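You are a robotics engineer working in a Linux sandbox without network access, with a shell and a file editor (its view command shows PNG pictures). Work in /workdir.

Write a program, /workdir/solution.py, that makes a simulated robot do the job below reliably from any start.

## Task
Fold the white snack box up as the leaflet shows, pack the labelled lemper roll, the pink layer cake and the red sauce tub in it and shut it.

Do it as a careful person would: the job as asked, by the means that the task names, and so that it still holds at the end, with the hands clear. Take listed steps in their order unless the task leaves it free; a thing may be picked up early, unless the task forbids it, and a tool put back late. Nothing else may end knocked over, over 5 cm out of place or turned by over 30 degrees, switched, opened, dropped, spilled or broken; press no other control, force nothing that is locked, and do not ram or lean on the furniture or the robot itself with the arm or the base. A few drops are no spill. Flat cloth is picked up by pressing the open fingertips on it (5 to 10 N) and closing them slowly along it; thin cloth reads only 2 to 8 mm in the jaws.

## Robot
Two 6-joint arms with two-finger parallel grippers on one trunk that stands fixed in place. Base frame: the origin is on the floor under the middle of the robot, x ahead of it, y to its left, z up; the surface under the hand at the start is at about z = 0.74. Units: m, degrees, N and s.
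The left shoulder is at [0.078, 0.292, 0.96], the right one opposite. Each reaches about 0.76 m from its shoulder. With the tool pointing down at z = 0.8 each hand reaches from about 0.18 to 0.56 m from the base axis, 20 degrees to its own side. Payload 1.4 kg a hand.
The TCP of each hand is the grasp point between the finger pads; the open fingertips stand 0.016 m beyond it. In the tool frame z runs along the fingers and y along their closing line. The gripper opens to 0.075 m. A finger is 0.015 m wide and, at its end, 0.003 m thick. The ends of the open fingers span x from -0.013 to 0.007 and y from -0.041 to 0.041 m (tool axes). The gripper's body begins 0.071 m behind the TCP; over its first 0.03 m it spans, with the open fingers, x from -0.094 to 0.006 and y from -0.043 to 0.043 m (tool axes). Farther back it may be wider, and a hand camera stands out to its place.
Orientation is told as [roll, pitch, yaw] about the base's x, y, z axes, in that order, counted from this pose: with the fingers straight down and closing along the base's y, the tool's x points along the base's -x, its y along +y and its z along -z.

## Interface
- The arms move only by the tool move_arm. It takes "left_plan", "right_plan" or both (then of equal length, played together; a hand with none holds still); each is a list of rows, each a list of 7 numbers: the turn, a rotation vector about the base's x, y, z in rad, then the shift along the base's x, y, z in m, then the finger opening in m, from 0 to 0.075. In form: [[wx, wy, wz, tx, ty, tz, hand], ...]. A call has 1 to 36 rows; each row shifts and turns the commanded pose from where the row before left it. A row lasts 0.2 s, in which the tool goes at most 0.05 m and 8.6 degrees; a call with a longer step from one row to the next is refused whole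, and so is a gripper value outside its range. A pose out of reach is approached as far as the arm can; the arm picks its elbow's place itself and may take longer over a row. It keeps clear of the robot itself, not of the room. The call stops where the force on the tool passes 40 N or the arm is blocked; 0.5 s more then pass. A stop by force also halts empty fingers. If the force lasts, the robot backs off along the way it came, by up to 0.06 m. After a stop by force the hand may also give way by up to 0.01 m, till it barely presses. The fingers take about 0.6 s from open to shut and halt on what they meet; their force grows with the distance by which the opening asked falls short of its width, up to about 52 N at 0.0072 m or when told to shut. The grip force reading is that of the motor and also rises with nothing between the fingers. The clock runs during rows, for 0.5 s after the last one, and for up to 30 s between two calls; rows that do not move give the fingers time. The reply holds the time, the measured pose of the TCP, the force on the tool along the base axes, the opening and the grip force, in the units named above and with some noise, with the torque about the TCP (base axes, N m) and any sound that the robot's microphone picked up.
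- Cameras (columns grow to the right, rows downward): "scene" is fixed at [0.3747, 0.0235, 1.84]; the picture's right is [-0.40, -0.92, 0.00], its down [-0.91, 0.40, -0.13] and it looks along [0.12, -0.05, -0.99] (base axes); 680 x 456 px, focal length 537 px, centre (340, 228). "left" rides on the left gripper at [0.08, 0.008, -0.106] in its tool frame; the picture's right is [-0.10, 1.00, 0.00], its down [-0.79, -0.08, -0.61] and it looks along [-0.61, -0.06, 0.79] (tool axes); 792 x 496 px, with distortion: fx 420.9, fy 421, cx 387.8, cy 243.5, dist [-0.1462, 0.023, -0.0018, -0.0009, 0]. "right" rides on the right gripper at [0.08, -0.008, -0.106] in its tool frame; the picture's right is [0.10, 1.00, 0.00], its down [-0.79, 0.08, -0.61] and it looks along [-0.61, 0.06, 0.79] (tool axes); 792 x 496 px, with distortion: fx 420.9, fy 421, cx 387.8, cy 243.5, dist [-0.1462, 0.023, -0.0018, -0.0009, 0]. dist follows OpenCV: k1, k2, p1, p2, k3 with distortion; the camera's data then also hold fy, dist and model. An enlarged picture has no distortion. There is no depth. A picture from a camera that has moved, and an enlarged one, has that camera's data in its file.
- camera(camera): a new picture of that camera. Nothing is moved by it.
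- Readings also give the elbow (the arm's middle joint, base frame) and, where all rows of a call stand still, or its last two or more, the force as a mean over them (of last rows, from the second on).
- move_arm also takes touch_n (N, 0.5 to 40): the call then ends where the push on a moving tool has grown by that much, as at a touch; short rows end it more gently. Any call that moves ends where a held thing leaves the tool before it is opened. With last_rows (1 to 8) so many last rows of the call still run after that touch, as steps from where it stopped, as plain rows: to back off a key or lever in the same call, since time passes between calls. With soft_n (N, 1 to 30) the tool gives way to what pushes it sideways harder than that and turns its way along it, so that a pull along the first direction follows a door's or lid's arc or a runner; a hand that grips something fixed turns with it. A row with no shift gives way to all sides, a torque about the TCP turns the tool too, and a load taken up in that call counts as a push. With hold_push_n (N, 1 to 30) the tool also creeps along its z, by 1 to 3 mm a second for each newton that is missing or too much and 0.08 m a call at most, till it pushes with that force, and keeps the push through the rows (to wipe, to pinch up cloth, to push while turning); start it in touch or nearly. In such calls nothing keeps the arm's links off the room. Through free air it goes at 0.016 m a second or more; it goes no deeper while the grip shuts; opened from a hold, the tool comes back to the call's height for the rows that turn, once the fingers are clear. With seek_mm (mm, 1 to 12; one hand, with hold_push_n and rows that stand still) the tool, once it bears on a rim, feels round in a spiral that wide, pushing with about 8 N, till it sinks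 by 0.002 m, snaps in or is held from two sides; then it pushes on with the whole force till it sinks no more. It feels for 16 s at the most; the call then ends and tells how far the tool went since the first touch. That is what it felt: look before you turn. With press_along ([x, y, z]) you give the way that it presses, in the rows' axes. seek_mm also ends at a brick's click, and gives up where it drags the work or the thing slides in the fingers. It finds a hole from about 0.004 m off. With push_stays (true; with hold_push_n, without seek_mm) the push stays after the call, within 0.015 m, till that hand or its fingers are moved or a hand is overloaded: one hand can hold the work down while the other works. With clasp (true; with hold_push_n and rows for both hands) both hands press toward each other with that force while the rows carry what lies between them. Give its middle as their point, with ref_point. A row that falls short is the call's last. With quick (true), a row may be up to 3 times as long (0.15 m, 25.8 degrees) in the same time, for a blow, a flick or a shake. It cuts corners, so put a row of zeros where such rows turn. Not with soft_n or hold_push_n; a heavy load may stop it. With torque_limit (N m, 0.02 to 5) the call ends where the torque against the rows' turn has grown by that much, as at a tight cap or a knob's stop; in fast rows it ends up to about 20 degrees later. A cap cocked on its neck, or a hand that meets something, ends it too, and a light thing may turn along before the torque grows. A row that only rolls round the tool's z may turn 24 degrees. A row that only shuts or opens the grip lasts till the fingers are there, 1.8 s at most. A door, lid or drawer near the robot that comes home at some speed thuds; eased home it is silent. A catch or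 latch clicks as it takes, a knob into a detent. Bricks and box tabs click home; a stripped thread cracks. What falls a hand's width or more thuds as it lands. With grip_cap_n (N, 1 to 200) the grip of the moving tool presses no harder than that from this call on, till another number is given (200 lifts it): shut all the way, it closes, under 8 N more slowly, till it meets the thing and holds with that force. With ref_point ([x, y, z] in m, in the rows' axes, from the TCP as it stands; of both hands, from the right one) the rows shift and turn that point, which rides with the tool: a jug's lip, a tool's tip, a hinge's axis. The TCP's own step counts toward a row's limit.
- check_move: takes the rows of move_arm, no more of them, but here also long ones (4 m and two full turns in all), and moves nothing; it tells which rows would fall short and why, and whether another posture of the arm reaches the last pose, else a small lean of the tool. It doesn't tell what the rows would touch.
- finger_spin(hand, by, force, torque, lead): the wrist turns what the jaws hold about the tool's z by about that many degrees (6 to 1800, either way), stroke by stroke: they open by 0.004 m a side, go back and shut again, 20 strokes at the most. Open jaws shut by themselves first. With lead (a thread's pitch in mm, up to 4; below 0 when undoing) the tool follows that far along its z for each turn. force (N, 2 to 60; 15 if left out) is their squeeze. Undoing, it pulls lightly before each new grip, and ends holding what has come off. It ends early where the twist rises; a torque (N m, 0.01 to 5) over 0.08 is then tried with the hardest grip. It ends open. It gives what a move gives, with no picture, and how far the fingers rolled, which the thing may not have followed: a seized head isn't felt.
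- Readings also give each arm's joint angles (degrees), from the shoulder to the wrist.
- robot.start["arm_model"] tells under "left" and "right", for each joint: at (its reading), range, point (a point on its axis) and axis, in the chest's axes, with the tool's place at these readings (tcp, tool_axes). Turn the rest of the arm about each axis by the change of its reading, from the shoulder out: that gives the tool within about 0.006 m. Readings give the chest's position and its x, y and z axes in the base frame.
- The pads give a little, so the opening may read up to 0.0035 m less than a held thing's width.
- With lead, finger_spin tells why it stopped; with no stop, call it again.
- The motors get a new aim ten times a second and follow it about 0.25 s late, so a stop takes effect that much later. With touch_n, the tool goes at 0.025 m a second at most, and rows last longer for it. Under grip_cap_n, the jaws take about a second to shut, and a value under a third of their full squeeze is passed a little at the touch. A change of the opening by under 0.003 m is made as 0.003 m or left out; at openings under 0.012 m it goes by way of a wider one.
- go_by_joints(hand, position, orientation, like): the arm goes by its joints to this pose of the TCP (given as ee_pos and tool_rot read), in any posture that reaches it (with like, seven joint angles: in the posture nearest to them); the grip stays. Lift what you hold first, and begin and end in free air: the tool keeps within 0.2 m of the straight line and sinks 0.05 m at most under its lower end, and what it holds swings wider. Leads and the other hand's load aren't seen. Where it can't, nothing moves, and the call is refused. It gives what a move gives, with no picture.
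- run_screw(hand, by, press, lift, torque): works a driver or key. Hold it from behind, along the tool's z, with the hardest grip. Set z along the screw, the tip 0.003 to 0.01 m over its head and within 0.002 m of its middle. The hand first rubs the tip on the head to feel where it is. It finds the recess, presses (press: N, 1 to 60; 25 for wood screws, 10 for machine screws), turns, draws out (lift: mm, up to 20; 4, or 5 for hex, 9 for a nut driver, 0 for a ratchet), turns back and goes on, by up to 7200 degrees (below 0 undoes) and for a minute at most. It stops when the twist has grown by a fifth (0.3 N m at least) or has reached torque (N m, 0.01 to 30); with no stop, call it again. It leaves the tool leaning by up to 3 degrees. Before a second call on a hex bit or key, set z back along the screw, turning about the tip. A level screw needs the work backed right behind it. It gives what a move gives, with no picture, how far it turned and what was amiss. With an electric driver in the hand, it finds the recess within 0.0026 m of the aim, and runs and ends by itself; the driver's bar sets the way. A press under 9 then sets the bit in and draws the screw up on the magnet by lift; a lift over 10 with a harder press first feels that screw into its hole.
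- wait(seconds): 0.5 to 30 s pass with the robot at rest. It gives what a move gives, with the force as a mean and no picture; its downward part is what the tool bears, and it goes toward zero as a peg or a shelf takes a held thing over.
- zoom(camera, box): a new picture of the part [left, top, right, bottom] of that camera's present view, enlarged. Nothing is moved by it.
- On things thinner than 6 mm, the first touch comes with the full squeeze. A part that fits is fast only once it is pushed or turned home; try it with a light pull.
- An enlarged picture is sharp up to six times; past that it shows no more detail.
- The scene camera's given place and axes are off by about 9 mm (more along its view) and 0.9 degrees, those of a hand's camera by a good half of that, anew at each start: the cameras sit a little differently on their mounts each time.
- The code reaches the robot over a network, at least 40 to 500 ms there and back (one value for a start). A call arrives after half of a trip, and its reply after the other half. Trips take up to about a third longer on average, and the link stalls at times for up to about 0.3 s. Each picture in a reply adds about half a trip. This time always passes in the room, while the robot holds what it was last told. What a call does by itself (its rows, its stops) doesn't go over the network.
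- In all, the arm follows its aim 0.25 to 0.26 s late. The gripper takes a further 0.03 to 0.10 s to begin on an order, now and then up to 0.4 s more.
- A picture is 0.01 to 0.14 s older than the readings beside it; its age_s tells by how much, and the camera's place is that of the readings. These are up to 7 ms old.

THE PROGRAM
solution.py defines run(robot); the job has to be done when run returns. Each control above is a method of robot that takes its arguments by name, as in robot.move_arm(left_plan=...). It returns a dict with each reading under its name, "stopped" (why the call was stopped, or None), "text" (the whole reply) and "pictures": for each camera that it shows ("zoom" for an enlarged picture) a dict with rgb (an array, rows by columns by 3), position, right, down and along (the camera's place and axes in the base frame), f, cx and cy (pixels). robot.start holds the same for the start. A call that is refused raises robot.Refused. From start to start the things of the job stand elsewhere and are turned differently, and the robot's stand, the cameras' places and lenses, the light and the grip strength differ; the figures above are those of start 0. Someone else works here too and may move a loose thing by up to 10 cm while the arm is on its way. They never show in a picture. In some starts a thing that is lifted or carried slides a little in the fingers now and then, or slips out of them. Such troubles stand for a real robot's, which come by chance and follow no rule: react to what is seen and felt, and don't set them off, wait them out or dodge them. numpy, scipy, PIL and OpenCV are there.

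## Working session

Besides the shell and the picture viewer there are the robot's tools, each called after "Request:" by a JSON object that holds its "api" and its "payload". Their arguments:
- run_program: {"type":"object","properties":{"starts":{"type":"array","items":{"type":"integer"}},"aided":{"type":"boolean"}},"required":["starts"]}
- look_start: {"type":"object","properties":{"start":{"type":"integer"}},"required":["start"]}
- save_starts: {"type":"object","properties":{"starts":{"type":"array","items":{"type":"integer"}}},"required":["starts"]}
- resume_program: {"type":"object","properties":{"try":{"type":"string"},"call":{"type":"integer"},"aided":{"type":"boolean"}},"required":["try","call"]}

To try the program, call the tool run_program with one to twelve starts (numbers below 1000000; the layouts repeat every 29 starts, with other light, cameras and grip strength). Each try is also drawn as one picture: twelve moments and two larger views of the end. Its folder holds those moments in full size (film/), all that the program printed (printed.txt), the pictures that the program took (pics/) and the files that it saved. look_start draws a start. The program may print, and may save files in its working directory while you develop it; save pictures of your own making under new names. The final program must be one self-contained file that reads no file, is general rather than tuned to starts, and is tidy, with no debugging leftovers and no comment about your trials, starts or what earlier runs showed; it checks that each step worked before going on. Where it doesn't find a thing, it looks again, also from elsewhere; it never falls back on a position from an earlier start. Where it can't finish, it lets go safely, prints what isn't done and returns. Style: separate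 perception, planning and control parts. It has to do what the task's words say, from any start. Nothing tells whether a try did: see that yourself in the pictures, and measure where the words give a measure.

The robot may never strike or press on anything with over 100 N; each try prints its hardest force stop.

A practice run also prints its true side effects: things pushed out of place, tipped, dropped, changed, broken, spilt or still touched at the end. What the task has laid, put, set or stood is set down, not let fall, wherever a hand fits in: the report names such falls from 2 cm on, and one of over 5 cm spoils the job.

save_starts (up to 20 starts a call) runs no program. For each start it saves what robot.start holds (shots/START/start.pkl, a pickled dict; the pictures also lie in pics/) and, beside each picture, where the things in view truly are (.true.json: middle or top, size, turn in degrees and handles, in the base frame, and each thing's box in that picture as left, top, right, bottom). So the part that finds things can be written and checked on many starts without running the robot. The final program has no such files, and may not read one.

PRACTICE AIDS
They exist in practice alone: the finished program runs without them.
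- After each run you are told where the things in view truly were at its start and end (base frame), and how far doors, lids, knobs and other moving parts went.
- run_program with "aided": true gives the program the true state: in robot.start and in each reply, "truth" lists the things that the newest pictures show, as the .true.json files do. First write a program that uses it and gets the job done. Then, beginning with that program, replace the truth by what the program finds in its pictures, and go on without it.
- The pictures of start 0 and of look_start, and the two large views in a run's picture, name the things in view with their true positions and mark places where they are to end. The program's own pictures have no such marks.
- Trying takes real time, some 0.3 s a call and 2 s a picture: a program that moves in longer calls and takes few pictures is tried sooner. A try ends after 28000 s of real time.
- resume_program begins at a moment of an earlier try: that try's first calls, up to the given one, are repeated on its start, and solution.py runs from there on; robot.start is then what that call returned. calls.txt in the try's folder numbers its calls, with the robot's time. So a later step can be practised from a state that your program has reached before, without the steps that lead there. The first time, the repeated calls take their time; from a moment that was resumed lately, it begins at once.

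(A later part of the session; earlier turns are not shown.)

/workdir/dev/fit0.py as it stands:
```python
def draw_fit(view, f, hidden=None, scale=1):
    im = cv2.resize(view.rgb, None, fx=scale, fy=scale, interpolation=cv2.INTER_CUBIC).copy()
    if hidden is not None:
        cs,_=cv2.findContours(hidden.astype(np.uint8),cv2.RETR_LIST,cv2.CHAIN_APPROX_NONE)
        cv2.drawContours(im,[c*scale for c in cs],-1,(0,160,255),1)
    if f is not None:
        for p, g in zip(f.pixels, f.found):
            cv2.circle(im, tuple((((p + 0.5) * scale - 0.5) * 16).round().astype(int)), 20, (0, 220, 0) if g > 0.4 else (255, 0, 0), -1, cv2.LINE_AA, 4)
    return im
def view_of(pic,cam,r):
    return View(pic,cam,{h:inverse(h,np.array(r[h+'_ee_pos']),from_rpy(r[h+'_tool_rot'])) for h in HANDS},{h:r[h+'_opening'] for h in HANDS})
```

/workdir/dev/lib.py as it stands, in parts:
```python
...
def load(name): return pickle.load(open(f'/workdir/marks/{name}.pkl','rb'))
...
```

```bash
cd /workdir; cat src/c_vision.py
```

```text
# ----------------------------------------------------------------------------
# Perception
# ----------------------------------------------------------------------------
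class View:
    """A picture and the camera that took it."""

    def __init__(self, picture, camera, joints, openings):
        self.camera, self.joints, self.openings = camera, dict(joints), dict(openings)
        self.rgb = np.asarray(picture['rgb'])
        self.place = np.array(picture['position'], float)
        u, _, vt = np.linalg.svd(np.column_stack([picture['right'], picture['down'], picture['along']]))
        self.axes = u @ vt
        self.given = (self.place, self.axes)
        self.focal = vec(picture['f'], picture.get('fy', picture['f']))
        self.centre = vec(picture['cx'], picture['cy']) - 0.5
        self.lens = np.array(picture.get('dist', np.zeros(5)), float)
        self.size = vec(*self.rgb.shape[1::-1])

    def project(self, points):
        """Pixels and depths of points; the depth is zero for points far outside the view."""
        c = (np.asarray(points) - self.place) @ self.axes
        x, y = np.moveaxis(c[..., :2] / np.maximum(c[..., 2:], 1e-3), -1, 0)
        r2 = x * x + y * y
        k1, k2, p1, p2, _ = self.lens
        scale = 1 + k1 * np.minimum(r2, 2.5) + k2 * np.minimum(r2, 2.5) ** 2
        bent = np.stack([x * scale + 2 * p1 * x * y + p2 * (r2 + 2 * x * x),
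                         y * scale + p1 * (r2 + 2 * y * y) + 2 * p2 * x * y], -1)
        bent = np.where((r2 < 2.5)[..., None], bent, np.stack([x, y], -1) * scale[..., None])
        return bent * self.focal + self.centre, np.where(r2 < 2.5, c[..., 2], 0.0)

    def rays(self, pixels):
        matrix = np.array([[self.focal[0], 0, self.centre[0]], [0, self.focal[1], self.centre[1]], [0, 0, 1]])
        flat = cv2.undistortPointsIter(np.asarray(pixels, float).reshape(-1, 1, 2), matrix, self.lens, None, None,
                                       (cv2.TERM_CRITERIA_COUNT, 20, 0))[:, 0]
        return np.column_stack([flat, np.ones(len(flat))]) @ self.axes.T

    def on_level(self, pixels, z):
        d = self.rays(pixels)
        return self.place + d * ((z - self.place[2]) / np.minimum(d[:, 2:], -1e-6))

    def inside(self, pixels, border=3):
        return ((pixels >= border) & (pixels < self.size - 1 - border)).all(-1)

    def cover(self, pieces, grow=0):
        """Mask of the pixels that convex pieces hide."""
        mask = np.zeros(self.rgb.shape[:2], np.uint8)
        for corners in pieces:
            pairs = (corners[:, None] + (corners - corners[:, None]) * np.linspace(0, 0.5, 4)[:, None, None, None])
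            points = pairs.reshape(-1, 3)
            points = points[(points - self.place) @ self.axes[:, 2] > 0.02]
            if len(points) > 2:
                pixels = np.clip(self.project(points)[0], -4000, 4000).round().astype(np.int32)
                cv2.fillConvexPoly(mask, cv2.convexHull(pixels), 1)
        if grow:
            mask = cv2.dilate(mask, cv2.getStructuringElement(cv2.MORPH_ELLIPSE, (2 * grow + 1, 2 * grow + 1)))
        return mask > 0


def edge_samples(spacing=4.0):
    """Points along all cut edges: panel number, place, direction along the edge."""
    rows = []
    for i, name in enumerate(NAMES):
        for cut in PANELS[name].cuts:
            for a, b in zip(cut, cut[1:]):
                n = int(round(np.linalg.norm(b - a) / spacing))
                rows += [(i, *(a + (b - a) * (k + 0.5) / n), HALF_CARD, *unit(b - a), 0) for k in range(n)]
    rows = np.array(rows)
    return rows[:, 0].astype(int), rows[:, 1:4], rows[:, 4:7]


EDGE_PANEL, EDGE_POINT, EDGE_ALONG = edge_samples()


def behind_card(frames, origin, points, sign):
    """Whether a panel lies between the points and the origin (sign -1) or beyond the points (sign 1)."""
    hit = np.zeros(len(points), bool)
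    for name in NAMES:
        R, t = frames[name]
        o, p = (origin - t) @ R / MM, (points - t) @ R / MM
        face = HALF_CARD + np.copysign(HALF_CARD, o[2] - HALF_CARD)
        drop = o[2] - p[:, 2]
        share = (o[2] - face) / np.where(abs(drop) < 1e-9, 1e-9, drop)
        cross = o[:2] + (p[:, :2] - o[:2]) * share[:, None]
        hull = PANELS[name].hull
        side = np.roll(hull, -1, 0) - hull
        inward = np.column_stack([-side[:, 1], side[:, 0]]) / np.linalg.norm(side, axis=1)[:, None]
        within = (cross @ inward.T - (hull * inward).sum(1) > -0.3).all(1)
        hit |= within & (share > 0) & (sign * (share - 1) * np.linalg.norm(p - o, axis=1) > 1.0)
    return hit


def carton_edges(view, carton, hidden):
    """The cut edges that the view should show: points, pixels, outward normals, panels, whether dark lies outside."""
    frames = carton.frames()
    R = np.array([frames[n][0] for n in NAMES])[EDGE_PANEL]
    t = np.array([frames[n][1] for n in NAMES])[EDGE_PANEL]
    middle = np.einsum('nij,nj->ni', R, EDGE_POINT) * MM + t
    along, normal = np.einsum('nij,nj->ni', R, EDGE_ALONG), R[:, :, 2]
    outward = np.cross(along, normal)
    sight = view.place - middle
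    sight /= np.linalg.norm(sight, axis=1)[:, None]
    facing = (sight * normal).sum(1)
    points = middle + normal * np.sign(facing)[:, None] * HALF_CARD * MM
    pixels, depth = view.project(points)
    step = view.project(points + along * MM)[0] - pixels
    across = np.column_stack([step[:, 1], -step[:, 0]]) / (np.linalg.norm(step, axis=1)[:, None] + 1e-9)
    across *= np.sign(((view.project(points + outward * MM)[0] - pixels) * across).sum(1))[:, None]
    keep = (depth > 0.02) & view.inside(pixels) & (abs(facing) > 0.08)
    keep[keep] &= ~hidden[tuple(pixels[keep].round().astype(int).T[::-1])]
    keep[keep] &= ~behind_card(frames, view.place, points[keep], -1)
    dark = ~behind_card(frames, view.place, (points + outward * MM)[keep], 1)
    weight = np.minimum(np.linalg.norm(step, axis=1)[keep] * 4 / 6, 1)
    return points[keep], pixels[keep], across[keep], EDGE_PANEL[keep], dark, weight


def edge_candidates(shade, pixels, across, reach):
    """Steps in brightness along each normal: their offsets and their signed heights (bright inside is positive)."""
    offsets = np.arange(-reach - 2, reach + 3, dtype=np.float32)
    line = pixels[:, None] + across[:, None] * offsets[:, None]
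    side = np.column_stack([across[:, 1], -across[:, 0]])[:, None]
    profile = sum(cv2.remap(shade, (line + side * k).astype(np.float32), None, cv2.INTER_LINEAR,
                            borderMode=cv2.BORDER_REPLICATE) for k in (-1.2, 0, 1.2)) / 3
    slope = profile[:, :-2] - profile[:, 2:]
    level = np.maximum(profile[:, :-2], profile[:, 2:])[:, 1:-1] + 8
    sign = np.sign(slope[:, 1:-1])
    before, here, after = slope[:, :-2] * sign, slope[:, 1:-1] * sign, slope[:, 2:] * sign
    peak = (here > before) & (here >= after)
    shift = 0.5 * (after - before) / np.maximum(2 * here - before - after, 1e-6)
    return offsets[2:-2] + np.where(peak, shift, 0), np.where(peak, slope[:, 1:-1] / level, 0)


FINGER_OUTLINE = np.array([(10.5, 21.9, -60.1), (7.3, 6.2, -13.7), (6.1, 2.15, 14.0), (4.2, 0, 15.9), (-8.2, 0, 14.3),
                           (-37.9, 0, -27.6)])
LINK_MASSES = (1.47, 0.98, 0.47, 0.4, 0.6)
JOINT_GIVE = vec(0.0005, 0.0005, 0.0023, 0.009, 0.012, 0.005)


def finger_edges(opening):
    """Points on the outline of both fingers and the outline's direction there, in the tool frame."""
    counts = (24, 12, 2, 6, 20)
    points = np.vstack([a + np.outer(np.linspace(0.08, 0.92, n), b - a)
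                        for a, b, n in zip(FINGER_OUTLINE, FINGER_OUTLINE[1:], counts)]) * MM + Y * opening / 2
    along = np.repeat([unit(d) for d in np.diff(FINGER_OUTLINE, axis=0)], counts, 0)
    flip = vec(1, -1, 1)
    return np.vstack([points, points * flip]), np.vstack([along, -along * flip])


def gravity_torques(hand, q):
    _, R, joints, axes = arm_links(hand, q)
    centres = [*((joints[1:4] + joints[2:5]) / 2), joints[4], joints[4] + 0.07 * R[:, 2]]
    moments = [np.cross(c - joints, -9.81 * m * Z) * (np.arange(6) < k)[:, None]
               for k, c, m in zip(range(2, 7), centres, LINK_MASSES)]
    return (sum(moments) * axes).sum(1)


def pixel_pull(view, points, pixels, across):
    """How far each pixel moves along its normal for each metre that its point moves along x, y, z."""
    return np.stack([((view.project(points + e * 1e-4)[0] - pixels) * across).sum(1) / 1e-4 for e in (X, Y, Z)], 1)


def settle_on_edges(J, offset, strength, weight, sigmas, information, deviation):
    """Step of the parameters that lays predicted edges on found ones, matching ever more narrowly."""
    step = np.zeros(J.shape[1])
    for sigma in np.repeat(sigmas, 2):
        like = strength * np.exp(-0.5 * ((offset - (J @ step)[:, None]) / sigma) ** 2)
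        total = like.sum(1)
        target = (like * offset).sum(1) / (total + 1e-9)
        found = total / (total + 0.15)
        w = weight * found / (2 * sigma) ** 2
        H = J.T @ (J * w[:, None]) + information
        step = np.linalg.solve(H, J.T @ (w * target) - information @ deviation)
    return step, H, found


WIDE_SEARCH = ((70, (35, 25, 18, 12)), (25, (10, 7, 5)), (10, (3, 2)), (4, (1.3, 1, 1)))


class Estimate:
    """What is known of the cameras' mounts, the joints' offsets and the carton, with its covariance."""
    MOUNT = {'left': slice(0, 6), 'right': slice(6, 12), 'scene': slice(12, 18)}
    OFFSETS = {'left': slice(18, 24), 'right': slice(24, 30)}
    PLACE, BENDS, SIZE = slice(30, 33), slice(33, 33 + len(CREASES)), 33 + len(CREASES)

    def __init__(self):
        self.x = np.zeros(self.SIZE)
        hand = [0.004, 0.004, 0.006] + [0.007] * 3
        offsets = list(np.radians([0.8, 1.0, 1.3, 2.2, 1.3, 1.8]))
        self.cov = np.diag(np.square(2 * hand + [0.007, 0.007, 0.012] + [0.012] * 3 + 2 * offsets + [1e-4] * (self.SIZE - 30)))

    def carton(self, x=None):
        x = self.x if x is None else x
        place = x[self.PLACE]
        return Carton(place[:2], np.degrees(place[2]), zip(CREASES, np.degrees(x[self.BENDS])))

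    def reset(self, i, value, spread):
        self.x[i] = value
        self.cov[i, :] = self.cov[:, i] = 0
        self.cov[i, i] = spread ** 2

    def expect_place(self, centre, yaw, shift, twist):
        for i, value, spread in zip(range(30, 33), (*centre[:2], np.radians(yaw)), (shift, shift, np.radians(twist))):
            self.reset(i, value, spread)

    def doubt_place(self, shift, twist):
        self.cov[self.PLACE, self.PLACE] += np.diag(np.square([shift, shift, np.radians(twist)]))

    def expect_bend(self, crease, degrees, spread):
        self.reset(33 + CREASES.index(crease), np.radians(degrees), np.radians(spread))

    def doubt_bends(self, creases, spread):
        for crease in creases:
            i = 33 + CREASES.index(crease)
            self.cov[i, i] += np.radians(spread) ** 2

    def bend_spread(self, crease):
        i = 33 + CREASES.index(crease)
        return np.degrees(np.sqrt(self.cov[i, i]))

    def joint_error(self, hand, q, x=None):
        return (self.x if x is None else x)[self.OFFSETS[hand]] + JOINT_GIVE * gravity_torques(hand, q)

    def aim_view(self, view, x=None):
        """Puts the view where its camera truly is; gives the derivative of that pose (shift, turn) by the state."""
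        x = self.x if x is None else x
        mount = x[self.MOUNT[view.camera]]
        G = np.zeros((6, self.SIZE))
        if view.camera == 'scene':
            view.place, view.axes = view.given[0] + mount[:3], exp_rot(mount[3:]) @ view.given[1]
            G[:, self.MOUNT['scene']] = np.eye(6)
            return G
        hand, q = view.camera, view.joints[view.camera]
        p0, R0 = forward(hand, q)
        p, R, joints, axes = arm_links(hand, q + self.joint_error(hand, q, x))
        view.place = p + R @ ((view.given[0] - p0) @ R0 + mount[:3])
        view.axes = R @ exp_rot(mount[3:]) @ R0.T @ view.given[1]
        G[:, self.MOUNT[hand]] = np.kron(np.eye(2), R)
        G[:, self.OFFSETS[hand]] = np.vstack([np.cross(axes, view.place - joints).T, axes.T])
        return G

    def robot_cover(self, view):
        """The pixels that the arms may hide."""
        self.aim_view(view)
        mask = np.zeros(view.rgb.shape[:2], bool)
        for hand in HANDS:
            q = view.joints[hand] + self.joint_error(hand, view.joints[hand])
            p, R = forward(hand, q)
            pieces = robot_pieces(hand, q, view.openings[hand])
            if hand == view.camera:
                mask |= view.cover(pieces[:5] + [slider_piece(view.openings[hand], hand) @ R.T + p], 7)
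            else:
                mask |= view.cover(pieces, 5)
        return mask

    def learn_mount(self, view):
        """Finds a hand camera's place on its gripper from the outline of the fingers; tells how well that fits."""
        hand, part = view.camera, self.MOUNT[view.camera]
        shade = cv2.GaussianBlur(view.rgb[..., 0].astype(np.float32), (0, 0), 0.6)
        information, x, q = np.linalg.inv(self.cov), self.x.copy(), view.joints[hand]
        local, along = finger_edges(view.openings[hand])
        for reach, sigmas in WIDE_SEARCH:
            G = self.aim_view(view, x)
            p, R = forward(hand, q + self.joint_error(hand, q, x))
            points = local @ R.T + p
            pixels = view.project(points)[0]
            run = view.project(points + along @ R.T * MM)[0] - pixels
            across = np.column_stack([-run[:, 1], run[:, 0]]) / np.linalg.norm(run, axis=1)[:, None]
            offset, height = edge_candidates(shade, pixels, across, reach)
            pull = pixel_pull(view, points, pixels, across)
            J = np.zeros((len(points), self.SIZE))
            J[:, part] = -np.hstack([pull, np.cross(points - view.place, pull)]) @ G[:, part]
            step, H, found = settle_on_edges(J, offset, np.clip((-height - 0.08) / 0.2, 0, 1), 2.0, sigmas,
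                                             information, x - self.x)
            x += step
        if found.mean() > 0.55:
            self.x, self.cov = x, np.linalg.inv(H)
        return found.mean()

    def fit_carton(self, view, hidden, start, search):
        """Fits the state to the carton's edges in a view, beginning at the state `start`."""
        shade = cv2.GaussianBlur(view.rgb[..., 1:].mean(2).astype(np.float32), (0, 0), 0.6)
        wobble = vec(*[0.001] * 3, *[0.003] * 3) * (0.2 if view.camera == 'scene' else 1.0)
        information = np.zeros((self.SIZE + 6,) * 2)
        information[:-6, :-6], information[-6:, -6:] = np.linalg.inv(self.cov), np.diag(wobble ** -2)
        x, mean = np.r_[start, np.zeros(6)], np.r_[self.x, np.zeros(6)]
        for reach, sigmas in search:
            G = np.hstack([self.aim_view(view, x), np.eye(6)])
            view.place, view.axes = view.place + x[-6:-3], exp_rot(x[-3:]) @ view.axes
            carton = self.carton(x)
            points, pixels, across, panel, dark, weight = carton_edges(view, carton, hidden)
            if len(points) < 12:
                return None
            offset, height = edge_candidates(shade, pixels, across, reach)
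            pull = pixel_pull(view, points, pixels, across)
            frames = carton.frames()
            hinges = np.array([frames[c][0] @ PANELS[c].crease * MM + frames[c][1] for c in CREASES])
            axes = np.array([frames[c][0] @ PANELS[c].axis for c in CREASES])
            J = -np.hstack([pull, np.cross(points - view.place, pull)]) @ G
            J[:, self.PLACE] = np.column_stack([pull[:, :2], np.cross(points - carton.centre, pull)[:, 2]])
            J[:, self.BENDS] = (np.cross(axes, points[:, None] - hinges) * pull[:, None]).sum(2) * MOVED_BY[panel]
            step, H, found = settle_on_edges(J, offset, edge_strength(height, dark), weight, sigmas, information, x - mean)
            x += step
        return Fit(x[:-6], np.linalg.inv(H)[:-6, :-6], pixels, panel, found, weight)

    def accept(self, fit):
        self.x, self.cov = fit.x, (fit.cov + fit.cov.T) / 2


def edge_strength(height, dark):
    return np.where(dark[:, None], np.clip((height - 0.08) / 0.25, 0, 1), np.clip((abs(height) - 0.025) / 0.08, 0, 1))


class Fit:
    def __init__(self, x, cov, pixels, panel, found, weight):
        self.x, self.cov, self.pixels, self.panel, self.found, self.weight = x, cov, pixels, panel, found, weight
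        self.score = found @ weight / weight.sum()

    def support(self, name):
        """How many edge points of a panel are in view, and the share of them that was found."""
        w = self.weight * (self.panel == NAMES.index(name))
        return w.sum(), self.found @ w / (w.sum() + 1e-9)


def table_map(view, image, z, cell):
    """The image as it lies on a level; rows run along x from MAP_CORNER, columns along y."""
    x, y = np.meshgrid(np.arange(MAP_CORNER[0], 1.0, cell), np.arange(MAP_CORNER[1], 0.8, cell), indexing='ij')
    pixels = view.project(np.dstack([x, y, np.full_like(x, z)]))[0].astype(np.float32)
    return cv2.remap(image, pixels, None, cv2.INTER_LINEAR)


MAP_CORNER = vec(-0.1, -0.9)


def find_blank(view, hidden):
    """Centre and yaw at which the flat blank's outline best matches the pale area of a view."""
    cell = 0.004
    rgb = cv2.GaussianBlur(view.rgb.astype(np.float32), (0, 0), 0.7)
    level = np.percentile(rgb.min(2), 92)
    pale = np.clip((rgb.min(2) / level - 0.58) / 0.1, -1, 1) * ~hidden
    pale = table_map(view, pale.astype(np.float32), TABLE + 3 * MM, cell)
    half, best = 82, (-np.inf,)
    for yaw in range(-180, 180, 3):
        shape = np.zeros((2 * half + 1,) * 2, np.uint8)
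        for panel in PANELS.values():
            corners = panel.hull @ rot_z(np.radians(yaw))[:2, :2].T * MM / cell + half
            cv2.fillConvexPoly(shape, (corners[:, ::-1] * 16).round().astype(np.int32), 1, shift=4)
        rim = cv2.dilate(shape, np.ones((7, 7), np.uint8)) - shape
        band = shape - cv2.erode(shape, np.ones((7, 7), np.uint8))
        template = (band / band.sum() + shape / shape.sum() - 2 * (rim / rim.sum())).astype(np.float32) / 4
        score = cv2.matchTemplate(pale, template, cv2.TM_CCORR)
        i, j = np.unravel_index(score.argmax(), score.shape)
        best = max(best, (score[i, j], yaw, *(MAP_CORNER + cell * vec(i + half, j + half))))
    return vec(*best[2:]), best[1], best[0]
```

```bash
cd /workdir; cat src/d_plan.py src/e_control.py src/f_senses.py src/g_job.py
```

```text
# ----------------------------------------------------------------------------
# Planning: poses, reach and clearance
# ----------------------------------------------------------------------------
OPEN = 0.075
TIP = vec(-1.5, 0, 16) * MM


class Aim:
    """A pose for a hand: the tool point `offset` lies at `point` and pushes with `force` and `moment`."""

    def __init__(self, point, axes, opening, offset=TIP, force=0 * Z, moment=0 * Z):
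        self.point, self.axes, self.opening = point, axes, opening
        self.offset, self.force, self.moment = offset, force, moment

    def but(self, **changes):
        return Aim(**{**vars(self), **changes})

    def shifted(self, shift):
        return self.but(point=self.point + shift)

    def turned(self, centre, axis, degrees):
        R = turn(axis, degrees)
        return self.but(point=centre + R @ (self.point - centre), axes=R @ self.axes)

    def relaxed(self):
        return self.but(force=0 * Z, moment=0 * Z)

    def withdrawn(self, distance):
        return self.relaxed().shifted(-distance * self.axes[:, 2])

    def towards(self, other, share):
        mixed = {k: v + share * (vars(other)[k] - v) for k, v in vars(self).items()}
        return Aim(**{**mixed, 'axes': exp_rot(share * log_rot(other.axes @ self.axes.T)) @ self.axes})

    def joints(self, hand):
        return inverse(hand, self.point - self.axes @ self.offset, self.axes)

    def torques(self, hand, q):
        return jacobian(hand, q).T @ np.r_[self.force, self.moment + np.cross(self.axes @ self.offset, self.force)]


def aim_of(hand, q, opening):
    p, R = forward(hand, q)
    return Aim(p + R @ TIP, R, opening)


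def pad(opening, side):
    """The end of one finger's pad in the tool frame; side is the sign of that finger's y."""
    return TIP + Y * side * opening / 2


def pointing(heading, lean):
    """The direction that is `lean` degrees from straight down toward a level heading."""
    return unit(heading) * sind(lean) - Z * cosd(lean)


def reach_margin(hand, aims):
    """The least joint margin over some aims and over the commands that their forces take."""
    margins = []
    for aim in aims:
        q = aim.joints(hand)
        margins += [joint_margin(q)] + ([] if q is None else [joint_margin(q + aim.torques(hand, q) / JOINT_STIFFNESS)])
    return min(margins)


def panel_samples(panel, spacing=9.0):
    rim = [a + (b - a) * t for a, b in zip(panel.hull, np.roll(panel.hull, -1, 0))
           for t in np.arange(0, 1, min(1, spacing / 2 / np.linalg.norm(b - a)))]
    low, high = panel.hull.min(0), panel.hull.max(0)
    grid = [(x, y) for x in np.arange(low[0], high[0], 2 * spacing) for y in np.arange(low[1], high[1], 2 * spacing)
            if cv2.pointPolygonTest(panel.hull.astype(np.float32), (x, y), False) > 0]
    flat = np.array(rim + grid)
    return np.column_stack([flat, np.full(len(flat), HALF_CARD)]) * MM


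PANEL_SAMPLES = {name: panel_samples(panel) for name, panel in PANELS.items()}


def carton_points(carton, without=()):
    return np.vstack([PANEL_SAMPLES[n] @ R.T + t for n, (R, t) in carton.frames().items() if n not in without])


def piece_points(pieces):
    """Corners of convex pieces and points on the lines between them."""
    return np.vstack([(c[:, None] * t + c[::3] * (1 - t)).reshape(-1, 3) for c in pieces for t in (0.2, 0.5, 0.8)] + pieces)


def gap(pieces, points, beyond=0.06):
    """How near convex pieces come to points; anything farther than `beyond` counts as that far."""
    least = beyond
    for corners in pieces:
        near = points[((points > corners.min(0) - least) & (points < corners.max(0) + least)).all(1)]
        if len(near):
            planes = ConvexHull(corners).equations
            least = min(least, (near @ planes[:, :3].T + planes[:, 3]).max(1).min())
    return least


def rest_aim(hand):
    return Aim(vec(0.27, 0.40 * SIDE[hand], 0.93), TOOL_DOWN, OPEN)


def room(hand, q, opening, obstacles):
    """How far an arm stays from the table and from some points."""
    pieces = robot_pieces(hand, q, opening)
    return min(gap(pieces, obstacles), np.vstack(pieces)[:, 2].min() - TABLE)


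def plan_travel(hand, start, goal, obstacles, wanted=0.02):
    """The aims of a way through free air: the first one that keeps clear, else the clearest."""
    def raised(aim, height):
        options = [aim.shifted(height * Z - back * unit((aim.point - vec(0.06, 0.3 * SIDE[hand], 0)) * vec(1, 1, 0)))
                   for back in (0, 0.04, 0.08, 0.12)]
        return [a for a in options if reach_margin(hand, [a]) > 3][:1]

    def clearance(way):
        joints = [aim.joints(hand) for aim in [start] + way]
        opening = max(start.opening, goal.opening)
        ends = [room(hand, q, opening, obstacles) for q in (joints[0], joints[-1])]
        least = wanted
        for a, b in zip(joints, joints[1:]):
            for share in np.linspace(0, 1, 2 + int(abs(b - a).max() / 0.12))[1:]:
                q = a + (b - a) * share
                allowed = [end + 0.03 * abs(q - e).max() - 0.003 for end, e in zip(ends, (joints[0], joints[-1]))]
                least = min(least, room(hand, q, opening, obstacles) + wanted - min(wanted, *allowed))
        return least

    start, goal = start.relaxed(), goal.relaxed()
    ways = [[]] + [raised(start, a) * (a > 0) + middle + raised(goal, b) * (b > 0)
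                   for middle in ([], [rest_aim(hand)])
                   for a, b in ((0, 0.06), (0.06, 0), (0.06, 0.06), (0, 0.14), (0.14, 0), (0.14, 0.14), (0.24, 0.24))]
    best = (-np.inf, [])
    for way in ways:
        best = max(best, (clearance(way + [goal]), way + [goal]), key=lambda pair: pair[0])
        if best[0] >= wanted:
            break
    return best[1]


# ----------------------------------------------------------------------------
# Planning: strokes that fold the card
# ----------------------------------------------------------------------------
def edge_finger(push, lean, camera, opening=0.03):
    """An aim, as yet without a place, for the end of the rear pad of a hand that leans toward `push`."""
    along = np.cross(push, Z)
    axes = tool_frame(pointing(push, lean), x=along * np.sign(along @ camera))
    return Aim(0 * Z, axes, opening, pad(opening, -np.sign(axes[:, 1] @ push)))


def plan_lift(carton, crease, spot, push, finger, squeeze, lift, degrees):
    """The fingertip bears on a cut edge with `squeeze` newtons and raises it by friction."""
    aims = []
    for t in degrees:
        R, origin = carton.bent({crease: t}).frames()[crease]
        force = R @ (squeeze * push + lift * min(t / 13, 1) * Z)
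        aims.append(finger.but(point=R @ vec(*spot, 0) * MM + origin, force=force))
    return aims


def plan_sweep(carton, crease, spot, finger, stations):
    """The pad, hooked under an edge, folds a crease; stations are (degrees, depth of the hook, force, its rise)."""
    aims = []
    for t, depth, force, rise in stations:
        R, origin = carton.bent({crease: t}).frames()[crease]
        away = R @ PANELS[crease].away
        inward = -carton.axes @ PANELS[crease].away
        down = finger.axes[:, 2] if finger.axes[:, 2] @ R[:, 2] < 0 else -away
        aims.append(finger.but(point=R @ vec(*spot, 0) * MM + origin + down * depth * MM,
                               force=force * (inward * cosd(rise) + Z * sind(rise))))
    return aims


def plan_counter(hold, aims, grip_of_table=0.15):
    """The holding hand's aims: it takes that part of the other hand's level force which the table doesn't."""
    out = []
    for aim in aims:
        level = aim.force * vec(1, 1, 0)
        size = np.linalg.norm(level) + 1e-9
        out.append(hold.but(force=hold.force - level * max(1 + grip_of_table * hold.force[2] / size, 0)))
    return out


# ----------------------------------------------------------------------------
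# Control
# ----------------------------------------------------------------------------
class Setback(Exception):
    """A step that didn't go as planned; it may be tried again."""


class Arms:
    """Moves the soft arms: a force is made by commanding a pose beyond the one that the hand is to have."""

    def __init__(self, robot, estimate):
        self.robot, self.estimate, self.reading = robot, estimate, robot.start
        self.command, self.aim = {}, {}
        for hand in HANDS:
            self.anchor(hand, self.reading[hand + '_opening'])

    def joints(self, hand):
        return inverse(hand, np.array(self.reading[hand + '_ee_pos']), from_rpy(self.reading[hand + '_tool_rot']))

    def opening(self, hand):
        return self.reading[hand + '_opening']

    def anchor(self, hand, opening):
        """Takes the pose of a hand that touches nothing as its command."""
        q = self.joints(hand)
        self.command[hand] = q
        self.aim[hand] = aim_of(hand, q + self.estimate.joint_error(hand, q), opening)

    def spring_torques(self, hand):
        return JOINT_STIFFNESS * (self.command[hand] - self.joints(hand))

    def actual(self, hand):
        """The present aim with the place, axes and force that the hand truly has."""
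        q, aim, torques = self.joints(hand), self.aim[hand], self.spring_torques(hand)
        p, R, joints, axes = arm_links(hand, q + self.estimate.joint_error(hand, q) - JOINT_GIVE * torques)
        point = p + R @ aim.offset
        trust = vec(1, 1, 1, 4, 4, 4)
        force = np.linalg.lstsq(np.cross(axes, point - joints) * trust[:, None], torques * trust, rcond=None)[0]
        return aim.but(point=point, axes=R, force=force)

    def command_for(self, hand, aim):
        q = aim.joints(hand)
        if q is not None:
            q = q - self.estimate.joint_error(hand, q) + aim.torques(hand, q) * (1 / JOINT_STIFFNESS + JOINT_GIVE)
        if joint_margin(q) < 0:
            raise Setback('a pose is out of reach of the %s hand' % hand)
        return q

    def follow(self, paths, pace=0.012, **options):
        """Leads hands through their lists of aims in step, by at most `pace` metres of command a row."""
        count = max(len(path) for path in paths.values())
        stations = {hand: [self.aim[hand]] + path + path[-1:] * (count - len(path)) for hand, path in paths.items()}
        steps = {hand: [] for hand in paths}
        for i in range(count):
            ends = {hand: (steps[hand][-1][1] if steps[hand] else self.command[hand],
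                           self.command_for(hand, stations[hand][i + 1])) for hand in paths}
            rows = max(self.rows_between(hand, *ends[hand], pace) for hand in paths)
            for hand in paths:
                a, b = stations[hand][i:i + 2]
                slack = ends[hand][0] - self.command_for(hand, a)
                for share in np.linspace(0, 1, rows + 1)[1:]:
                    aim = a.towards(b, share)
                    steps[hand].append((aim, self.command_for(hand, aim) + slack * (1 - share)))
        self.play(steps, **options)

    def swing(self, paths, pace=0.04):
        """Takes hands through their lists of aims in free air, straight by the joints."""
        count = max(len(path) for path in paths.values())
        steps = {hand: [(self.aim[hand], self.command[hand])] for hand in paths}
        for i in range(count):
            aims = {hand: path[min(i, len(path) - 1)] for hand, path in paths.items()}
            ends = {hand: (steps[hand][-1][1], self.command_for(hand, aims[hand])) for hand in paths}
            rows = max(self.rows_between(hand, *ends[hand], pace) for hand in paths)
            for hand, (a, b) in ends.items():
                steps[hand] += [(aims[hand], a + (b - a) * share) for share in np.linspace(0, 1, rows + 1)[1:]]
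        self.play({hand: way[1:] for hand, way in steps.items()})

    @staticmethod
    def rows_between(hand, a, b, pace):
        poses = [forward(hand, a + (b - a) * share) for share in np.linspace(0, 1, 7)]
        shift = max(np.linalg.norm(v[0] - u[0]) for u, v in zip(poses, poses[1:]))
        twist = max(np.linalg.norm(log_rot(v[1] @ u[1].T)) for u, v in zip(poses, poses[1:]))
        return int(np.ceil(6 * max(shift / pace, np.degrees(twist) / min(7.0, 500 * pace), 0.01)))

    def play(self, steps, **options):
        """Sends lists of (aim, commanded joints) to the robot, a row each."""
        for first in range(0, max(map(len, steps.values())), 36):
            plans = {}
            for hand, way in steps.items():
                way = way[first:first + 36]
                poses = [forward(hand, q) for q in [self.command[hand]] + [q for _, q in way]]
                plans[hand + '_plan'] = [[float(v) for v in (*log_rot(b[1] @ a[1].T), *(b[0] - a[0]), aim.opening)]
                                         for a, b, (aim, _) in zip(poses, poses[1:], way)]
                self.aim[hand], self.command[hand] = way[-1]
            self.reading = self.robot.move_arm(**plans, **options)
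            if self.reading['stopped'] or 'out of reach' in self.reading['text']:
                raise Setback('the arm was held up: %s' % (self.reading['stopped'] or 'out of reach'))

    def settle(self, hand):
        """Takes out the error that the joints' friction leaves in free air."""
        error = self.command_for(hand, self.aim[hand]) - self.joints(hand)
        self.play({hand: [(self.aim[hand], self.command[hand] + 0.8 * error)]})


# ----------------------------------------------------------------------------
# Looking
# ----------------------------------------------------------------------------
NEAR_SEARCH = WIDE_SEARCH[1:]


class Eyes:
    """Takes pictures and feeds them to the estimate."""

    def __init__(self, robot, arms):
        self.robot, self.arms, self.estimate = robot, arms, arms.estimate
        self.scene = self.wrap(robot.start['pictures']['scene'], 'scene')

    def wrap(self, picture, camera):
        view = View(picture, camera, {h: self.arms.joints(h) for h in HANDS}, {h: self.arms.opening(h) for h in HANDS})
        self.estimate.aim_view(view)
        return view

    def view(self, camera):
        return self.wrap(self.robot.camera(camera=camera)['pictures'][camera], camera)

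    def close_up(self, points):
        """An enlarged picture from the scene camera that takes in the points."""
        self.estimate.aim_view(self.scene)
        pixels, size = self.scene.project(points)[0], self.scene.size
        half = size * np.clip(((np.ptp(pixels, axis=0) + 24) / size).max(), 0.17, 1.0) / 2
        middle = np.clip((pixels.min(0) + pixels.max(0)) / 2, half, size - half)
        box = [int(v) for v in (*(middle - half), *(middle + half))]
        return self.wrap(self.robot.zoom(camera='scene', box=box)['pictures']['zoom'], 'scene')

    def refine(self, view, search=NEAR_SEARCH, least=0.55):
        fit = self.estimate.fit_carton(view, self.estimate.robot_cover(view), self.estimate.x, search)
        if fit and fit.score > least:
            self.estimate.accept(fit)
            return fit
        return None


# ----------------------------------------------------------------------------
# The job
# ----------------------------------------------------------------------------
class Job:
    def __init__(self, robot):
        self.robot, self.estimate = robot, Estimate()
        self.arms = Arms(robot, self.estimate)
        self.eyes = Eyes(robot, self.arms)

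    @property
    def carton(self):
        return self.estimate.carton()

    def travel(self, hand, goal):
        arms, other = self.arms, OTHER[hand]
        obstacles = np.vstack([carton_points(self.carton),
                               piece_points(robot_pieces(other, arms.joints(other), arms.opening(other)))])
        arms.swing({hand: plan_travel(hand, arms.aim[hand], goal, obstacles)})

    def wait(self, seconds):
        self.arms.reading = self.robot.wait(seconds=seconds)

    def hold_down(self, hand, hold, back=0.03):
        self.travel(hand, hold.withdrawn(back))
        self.arms.follow({hand: [hold.relaxed(), hold]})

    def let_up(self, hand, back=0.03):
        aim = self.arms.aim[hand]
        self.arms.follow({hand: [aim.relaxed(), aim.withdrawn(back)]}, pace=0.02)

    def stroke(self, hand, aims, hold, pace=0.012):
        self.arms.follow({hand: aims, OTHER[hand]: plan_counter(hold, aims)}, pace=pace)

    def feel_for_edge(self, hand, edge, push):
        """Sets the fingertip down beside an edge that lies on the table and slides it up against it."""
        self.arms.follow({hand: [edge.shifted(-0.006 * push).but(force=-2.5 * Z), edge.but(force=5 * push - 2.3 * Z)]},
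                         pace=0.007)
```

```bash
cd /workdir; cat dev/H.py dev/L.py solution.py tools/build.py; ls runs marks; cat runs/025_start28/solution.py
```

```text
"""harness for experiments on the simulator"""
import pickle,sys,time
from core import *
import core
from PIL import Image
np.set_printoptions(precision=1,suppress=True,linewidth=200)
exec(open('/workdir/dev/fit0.py').read())
SHORT={'front wall':'front','back wall':'back','lid':'lid','tuck flap':'flap'}
for w,s in (('right',1),('left',-1)):
    for a,b in (('front ear',)*2,('back ear',)*2,('outer wall','outer'),('wall top','rim'),('inner wall','inner'),('lid wing','wing')): SHORT[w+' '+a]=(b,s)
def tag(k): return k if isinstance(k,str) else ''.join(w[0] for w in k[0].split())+'+-'[k[1]<0]
class Spy:
    def __init__(s,robot,n=0,start=None,true=None,box=None):
        s.r=robot; s.n=n; s.start=robot.start if start is None else start; s.true=true or {}; s.box=box; s.things={}; s.Refused=robot.Refused; s.log=[]; s.take(robot.start)
    def take(s,r):
        s.seen=set()
        for t in r.get('truth',()):
            if 'now' in t: s.true[SHORT[t['name'][16:]]]=t['now']; s.seen.add(SHORT[t['name'][16:]])
            elif t['name']=='white snack box': s.box=t
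            else: s.things[t['name']]=t
    def __getattr__(s,name):
        def call(**k):
            s.n+=1; r=getattr(s.r,name)(**k); s.take(r)
            if 'left_ee_pos' in r:
                s.time=r['time_s']
                for l in r['text'].split('\n'):
                    if not l.startswith(('left_','right_','chest','time','left joints','right joints')): print('  NOTE',s.n,l[:200])
            return r
        return call
    def angles(s,*keys): return ' '.join('%s=%.1f%s'%(tag(k),s.true[k],'' if k in s.seen else '?') for k in (keys or CREASES) if k in s.true and (keys or abs(s.true[k])>0.7))
    def place(s): return 'box %s yaw %s tilt %s'%((np.array(s.box['centre'])*1e3).round().astype(int),s.box['yaw'],s.box['tilt']) if s.box else ''
class Lab:
    def __init__(s,robot,mark=None):
        if mark:
            m=pickle.load(open(f'/workdir/marks/{mark}.pkl','rb')); s.spy=Spy(robot,m['n'],m['start'],m['true'],m['box']); s.E=m['E']; s.extra=m['extra']
            s.J=Job(s.spy); s.A=s.J.arms; s.I=s.J.eyes; s.J.estimate=s.A.estimate=s.I.estimate=s.E; vars(s.A).update(m['A']); vars(s.J).update(m.get('J',{}))
        else:
            s.spy=Spy(robot); s.J=Job(s.spy); s.E=s.J.estimate; s.A=s.J.arms; s.I=s.J.eyes; s.extra={}
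        s.k=0
    def mark(s,name):
        pickle.dump(dict(n=s.spy.n,start=s.spy.start,true=s.spy.true,box=s.spy.box,E=s.E,extra=s.extra,J={k:v for k,v in vars(s.J).items() if k not in('robot','estimate','arms','eyes')},A={k:v for k,v in vars(s.A).items() if k not in('robot','estimate')}),open(f'/workdir/marks/{name}.pkl','wb')); print('MARK',name,s.spy.n)
    def show(s,text='',*keys,hands=HANDS):
        C=s.E.carton(); out=''
        for h in hands:
            a=s.A.actual(h); out+=' %s %s F%s'%(h[0],C.local(a.point),a.force@C.axes)
        print('#%d %s%s | %s'%(s.spy.n,text,out,s.spy.angles(*keys)))
    def cheat(s,spread=0.7):
        for k,v in s.spy.true.items(): s.E.expect_bend(k,v,spread)
    def keep(s,view,fit=None):
        s.k+=1; Image.fromarray(draw_fit(view,fit,s.E.robot_cover(view))).save('fit%02d.png'%s.k)
    def report(s):
        C=s.E.carton(); print('   est',(C.centre[:2]*1e3),round(C.yaw,1),s.spy.place(),'|',' '.join('%s=%.1f'%(tag(k),v) for k,v in C.bends.items() if abs(v)>0.7))
    def sync(s,cam='scene'):
        """true bends, place by the camera"""
        s.I.view('scene'); s.cheat(); 
        if s.spy.box: s.E.expect_place(np.array(s.spy.box['centre']),s.spy.box['yaw'],0.01,2)
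        v=s.I.close_up(carton_points(s.E.carton())); s.cheat(); f=s.I.refine(v,least=0.3); s.keep(v,f); print('   fit',f and round(f.score,2),end=''); s.report(); return s.E.carton()
"""offline: everything in src plus helpers"""
import glob,json,pickle,sys,time,subprocess
from PIL import Image
subprocess.run([sys.executable,'/workdir/tools/build.py'])
from core import *
exec(open('/workdir/dev/fit0.py').read())
sys.path.insert(0,'/workdir/tools')
from montage import montage
np.set_printoptions(precision=3,suppress=True,linewidth=200)
def load_pic(f):
    p=json.load(open(f.replace('.png','.json'))); p['rgb']=np.array(Image.open(f).convert('RGB')); return p
def sketch(carton,aims,looks=((0,0,-1),(1,0,0),(0,1,0)),centre=None,scale=700,size=(440,400),extra=()):
    """orthographic views; looks are in the carton's frame"""
    ims=[]; c=carton.at(0,0,90) if centre is None else centre
    shapes=[(np.column_stack([PANELS[n].hull,np.full(len(PANELS[n].hull),1.5)])*MM@R.T+t,(235,225,180)) for n,(R,t) in carton.frames().items()]
    for h,a in aims.items():
        if a.joints(h) is not None: shapes+=[(p,(120,160,255) if h=='left' else (255,140,120)) for p in robot_pieces(h,a.joints(h),a.opening)]
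    shapes+=[(p,(100,220,100)) for p in extra]
    for d in looks:
        d=carton.axes@unit(d); r=carton.axes[:,0] if abs(d[2])>0.95 else unit(np.cross(d,Z)); dn=np.cross(d,r); im=np.full((size[1],size[0],3),255,np.uint8)
        for pts,col in sorted(shapes,key=lambda s:-(s[0].mean(0)@d)):
            hull=cv2.convexHull((np.column_stack([(pts-c)@r,(pts-c)@dn])*scale+np.array(size)/2).round().astype(np.int32))
            o=im.copy(); cv2.fillConvexPoly(o,hull,col); im=cv2.addWeighted(o,0.55,im,0.45,0); cv2.polylines(im,[hull],True,(40,40,40),1,cv2.LINE_AA)
        ims.append(im)
    return ims
def pcs(h,a,cmd=False):
    q=a.joints(h)
    if q is None: return None
    if cmd: q=q+a.torques(h,q)*(1/JOINT_STIFFNESS+JOINT_GIVE)
    return robot_pieces(h,q,a.opening)
def cgap(h,a,C,without=(),fingers=True):
    p=pcs(h,a)
    return -99 if p is None else gap(p if fingers else p[2:],carton_points(C,without))*1e3
def tgap(h,a):
    p=pcs(h,a)
    return -99 if p is None else (np.vstack(p[2:])[:,2].min()-TABLE)*1e3
def agap(l,r,cmd=False):
    a,b=pcs('left',l,cmd),pcs('right',r,cmd)
    return -99 if a is None or b is None else gap(a,piece_points(b),0.12)*1e3
def xmin(h,a,cmd=True):
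    p=pcs(h,a,cmd)
    if p is None: return -99
    P=np.vstack(p[:-2]); P=P[P[:,2]<1.0]
    return P[:,0].min()*1e3
import sys; sys.path.insert(0,'/workdir/dev')
from H import *
def run(robot):
    L=Lab(robot,'creased2'); A,E,I,J=L.A,L.E,L.I,L.J; L.cheat(); C=E.carton(); ex,ey=C.axes[:,0],C.axes[:,1]
    J.let_up('right'); A.follow({'left':[A.aim['left'].relaxed().shifted(0.06*Z-0.02*ey)]},pace=0.03)
    J.travel('right',rest_aim('right'))
    h='left'; Rw,_=C.frames()['front']
    pinch=Aim(C.on('front',20,-61.5-22),tool_frame(Rw@Y,x=ex),0.04)
    J.travel(h,pinch.withdrawn(0.06)); A.follow({h:[pinch]},pace=0.02)
    A.follow({h:[pinch.but(opening=0.0)]},grip_cap_n=20); L.show('pinched',hands=[h]); print(A.opening(h),A.reading['left_grip_force'])
    D=Carton((0.47,0.0),155,C.bends)
    def moved(a,t):
        c=C.centre+(D.centre-C.centre)*t; return a.turned(C.centre,Z,wrap(D.yaw-C.yaw)*t).shifted(c-C.centre)
    A.follow({h:[moved(A.aim[h],t).shifted(0.002*Z*(t<1)) for t in (0,0.3,0.6,0.9,1)]}); L.show('carried',hands=[h])
    A.follow({h:[A.aim[h].but(opening=0.03)]}); J.let_up(h,0.06); J.travel(h,rest_aim(h))
    C=L.sync(); ex,ey=C.axes[:,0],C.axes[:,1]; L.mark('carried')
    hold=Aim(C.at(0,5,3),tool_frame(pointing(ey,15),x=ex),0.0,force=-25*Z)
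    J.hold_down('left',hold)
    h='right'; push=unit(vec(0.34,-0.94,0)); spot=(-105,232.9)
    finger=edge_finger(C.axes@push,15,ex)
    aims=plan_lift(C,'back',spot,push,finger,8,2.4,(0,6,13,20,28,36,44,52))
    J.travel(h,aims[0].relaxed().shifted(0.02*Z-0.007*C.axes@push)); v=I.view(h); f=I.refine(v); L.keep(v,f); I.view('scene'); L.report(); C=E.carton()
    aims=plan_lift(C,'back',spot,push,finger,8,2.4,(0,6,13,20,28,36,44,52))
    J.feel_for_edge(h,aims[0],C.axes@push); L.show('edge',hands=[h]); L.mark('wingedge')
    for a in aims: J.stroke(h,[a],hold); L.show('lift',hands=[h])
    J.stroke(h,[A.aim[h].relaxed().shifted(0.03*ey+0.02*Z)],hold); L.show('off',hands=[h])
    L.mark('back1')
import glob,sys
text=''.join(open(f).read() for f in sorted(glob.glob('/workdir/src/*.py')))
open('/workdir/solution.py' if sys.argv[1:]==['final'] else '/workdir/dev/core.py','w').write(text)
marks:
a.pkl
b.pkl
c.pkl
cal28.pkl
carried.pkl
creased.pkl
creased2.pkl
d.pkl
e.pkl
f.pkl
g.pkl
lifted.pkl
loaded.pkl

runs:
003_start26
004_start4
005_start4
006_start23
007_start23
008_start23
009_start23
010_start23
011_start23
012_start23
013_start20
014_start20
015_start20
016_start20
017_start20
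018_start20
019_start28
020_start28
021_start28
022_start28
023_start22
024_start20
024_start23
024_start28
025_start28
026_start28
027_start28
028_start28
029_start28
030_start28
031_start28
import sys; sys.path.insert(0,'/workdir/dev')
from H import *
def rest(h): return Aim(vec(0.27,0.40*SIDE[h],0.93),TOOL_DOWN,OPEN)
def survey(h,C):
    s=SIDE[h]; out=[]
    for dx,dy,z,head,lean,roll in ((-0.09,0.04,0.12,X,0,0),(-0.02,0.10,0.09,-s*Y,20,-60),(-0.05,0.02,0.07,X,25,20),(-0.04,-0.02,0.08,-s*Y,15,-10),(0.0,0.12,0.10,-s*Y,5,-100)):
        out.append(Aim(C.centre+vec(dx,dy*s,z),tool_frame(pointing(head,lean),x=turn(Z,roll*s)@-X),OPEN))
    return out
def run(robot):
    L=Lab(robot); A,E,I=L.A,L.E,L.I
    print([round(E.learn_mount(I.wrap(robot.start['pictures'][h],h)),2) for h in HANDS])
    A.swing({h:[rest(h)] for h in HANDS})
    v=I.view('scene'); c,yaw,sc=find_blank(v,E.robot_cover(v)); E.expect_place(c,yaw,0.05,10)
    f=I.refine(v,((8,(4,3,2)),(4,(1.3,1,1)))); print(f.score); L.report()
    v=I.close_up(carton_points(E.carton())); f=I.refine(v); print(f.score); L.report(); L.keep(v,f)
    for h in HANDS:
        for i,a in enumerate(survey(h,E.carton())):
            if reach_margin(h,[a])<5: print('skip',i); continue
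            A.swing({h:[a]}); v=I.view(h); f=I.refine(v,WIDE_SEARCH); L.keep(v,f)
            print(h,i,f and (round(f.score,2),round(f.weight.sum())),np.degrees(E.x[E.OFFSETS[h]]),E.x[E.MOUNT[h]][:3]*1e3)
        A.swing({h:[rest(h)]})
    I.view('scene'); L.report(); print(E.x[E.MOUNT['scene']]*1e3)
    L.mark('cal28')
```

View /workdir/start0/pics/000_scene.png

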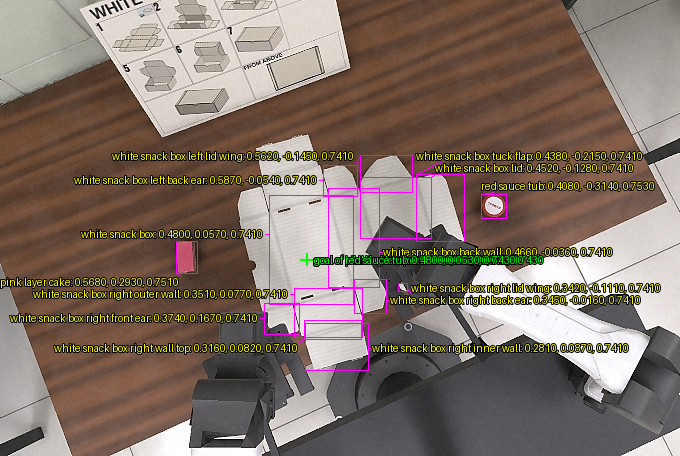

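```bash
cd /workdir; cat start0/pics/*.true.json 2>/dev/null | head -c 1000; ls shots/28 shots/28/pics; python3 -c "
import json
t=json.load(open('shots/28/pics/000_scene.true.json'))
for x in (t if isinstance(t,list) else t.get('things',t)): print(json.dumps(x)[:600])
"; ls view pics | head -40
```

```text
shots/28:
pics
start.pkl

shots/28/pics:
000_left.json
000_left.png
000_left.true.json
000_right.json
000_right.png
000_right.true.json
000_scene.json
000_scene.png
000_scene.true.json
{"name": "white snack box", "centre": [0.458, -0.008, 0.741], "size": [0.196, 0.123, 0.003], "yaw": 179.0, "tilt": 0, "foot_top_z": [0.74, 0.743], "box": [252, 179, 337, 284]}
{"name": "labelled lemper roll", "centre": [0.538, 0.311, 0.757], "size": [0.038, 0.06, 0.034], "yaw": -80.0, "tilt": 0, "foot_top_z": [0.74, 0.774], "box": [152, 138, 176, 170]}
{"name": "white snack box inside", "top": [0.458, -0.012, 0.743], "size": [0.152, 0.096], "yaw": 179.0}
{"name": "pink layer cake", "centre": [0.326, 0.187, 0.751], "size": [0.032, 0.06, 0.022], "yaw": 53.0, "tilt": 0, "foot_top_z": [0.74, 0.762], "box": [174, 249, 203, 279]}
{"name": "red sauce tub", "centre": [0.518, -0.384, 0.753], "size": [0.047, 0.047, 0.026], "yaw": -85.0, "tilt": 0, "foot_top_z": [0.74, 0.766], "box": [467, 240, 491, 263]}
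{"name": "white snack box right lid wing", "centre": [0.343, -0.192, 0.741], "handles": [[0.319, -0.204, 0.741]], "moves": "turns", "axis": [0.02, 1.0, 0.0], "pivot": [0.367, -0.19, 0.741], "now": 0.0, "shut_open": [90.0, 0.0], "box": [341, 289, 368, 326]}
{"name": "white snack box right back ear", "centre": [0.334, -0.097, 0.741], "handles": [[0.312, -0.093, 0.741]], "moves": "turns", "axis": [0.02, 1.0, 0.0], "pivot": [0.361, -0.1, 0.741], "now": 0.0, "shut_open": [90.0, 0.0], "box": [302, 283, 338, 316]}
{"name": "white snack box lid", "centre": [0.454, -0.194, 0.741], "moves": "turns", "axis": [-1.0, 0.02, 0.0], "pivot": [0.456, -0.134, 0.741], "now": -0.0, "shut_open": [90.0, 0.0], "box": [341, 219, 419, 290]}
{"name": "white snack box back wall", "centre": [0.456, -0.102, 0.741], "moves": "turns", "axis": [-1.0, 0.02, 0.0], "pivot": [0.457, -0.069, 0.741], "now": -0.0, "shut_open": [90.0, 0.0], "box": [309, 197, 352, 292]}
{"name": "white snack box tuck flap", "centre": [0.452, -0.283, 0.741], "handles": [[0.452, -0.304, 0.741]], "moves": "turns", "axis": [-1.0, 0.02, 0.0], "pivot": [0.453, -0.254, 0.741], "now": -0.0, "shut_open": [90.0, 0.0], "box": [415, 228, 443, 310]}
{"name": "white snack box right front ear", "centre": [0.338, 0.088, 0.741], "handles": [[0.316, 0.084, 0.741]], "moves": "turns", "axis": [0.02, 1.0, 0.0], "pivot": [0.366, 0.089, 0.741], "now": -0.0, "shut_open": [90.0, 0.0], "box": [219, 256, 251, 290]}
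{"name": "white snack box right outer wall", "centre": [0.327, -0.005, 0.741], "moves": "turns", "axis": [0.02, 1.0, 0.0], "pivot": [0.36, -0.005, 0.741], "now": 0.0, "shut_open": [90.0, 0.0], "box": [240, 266, 308, 315]}
{"name": "white snack box right wall top", "centre": [0.292, -0.004, 0.741], "moves": "turns", "axis": [0.02, 1.0, 0.0], "pivot": [0.295, -0.004, 0.741], "now": 0.0, "shut_open": [90.0, 0.0], "box": [241, 297, 297, 317]}
{"name": "white snack box right inner wall", "centre": [0.256, -0.003, 0.741], "handles": [[0.232, -0.002, 0.741]], "moves": "turns", "axis": [0.02, 1.0, 0.0], "pivot": [0.288, -0.004, 0.741], "now": 0.0, "shut_open": [90.0, 0.0], "box": [232, 300, 296, 347]}
{"name": "white snack box left lid wing", "centre": [0.565, -0.197, 0.741], "handles": [[0.589, -0.21, 0.741]], "moves": "turns", "axis": [-0.02, -1.0, 0.0], "pivot": [0.541, -0.194, 0.741], "now": 0.0, "shut_open": [90.0, 0.0], "box": [392, 193, 416, 225]}
{"name": "white snack box front wall", "centre": [0.461, 0.086, 0.741], "moves": "turns", "axis": [1.0, -0.02, 0.0], "pivot": [0.46, 0.054, 0.741], "now": 0.0, "shut_open": [90.0, 0.0], "box": [223, 172, 282, 265]}
pics:

view:
a.png
b.png
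calib.pkl
rect.png
```

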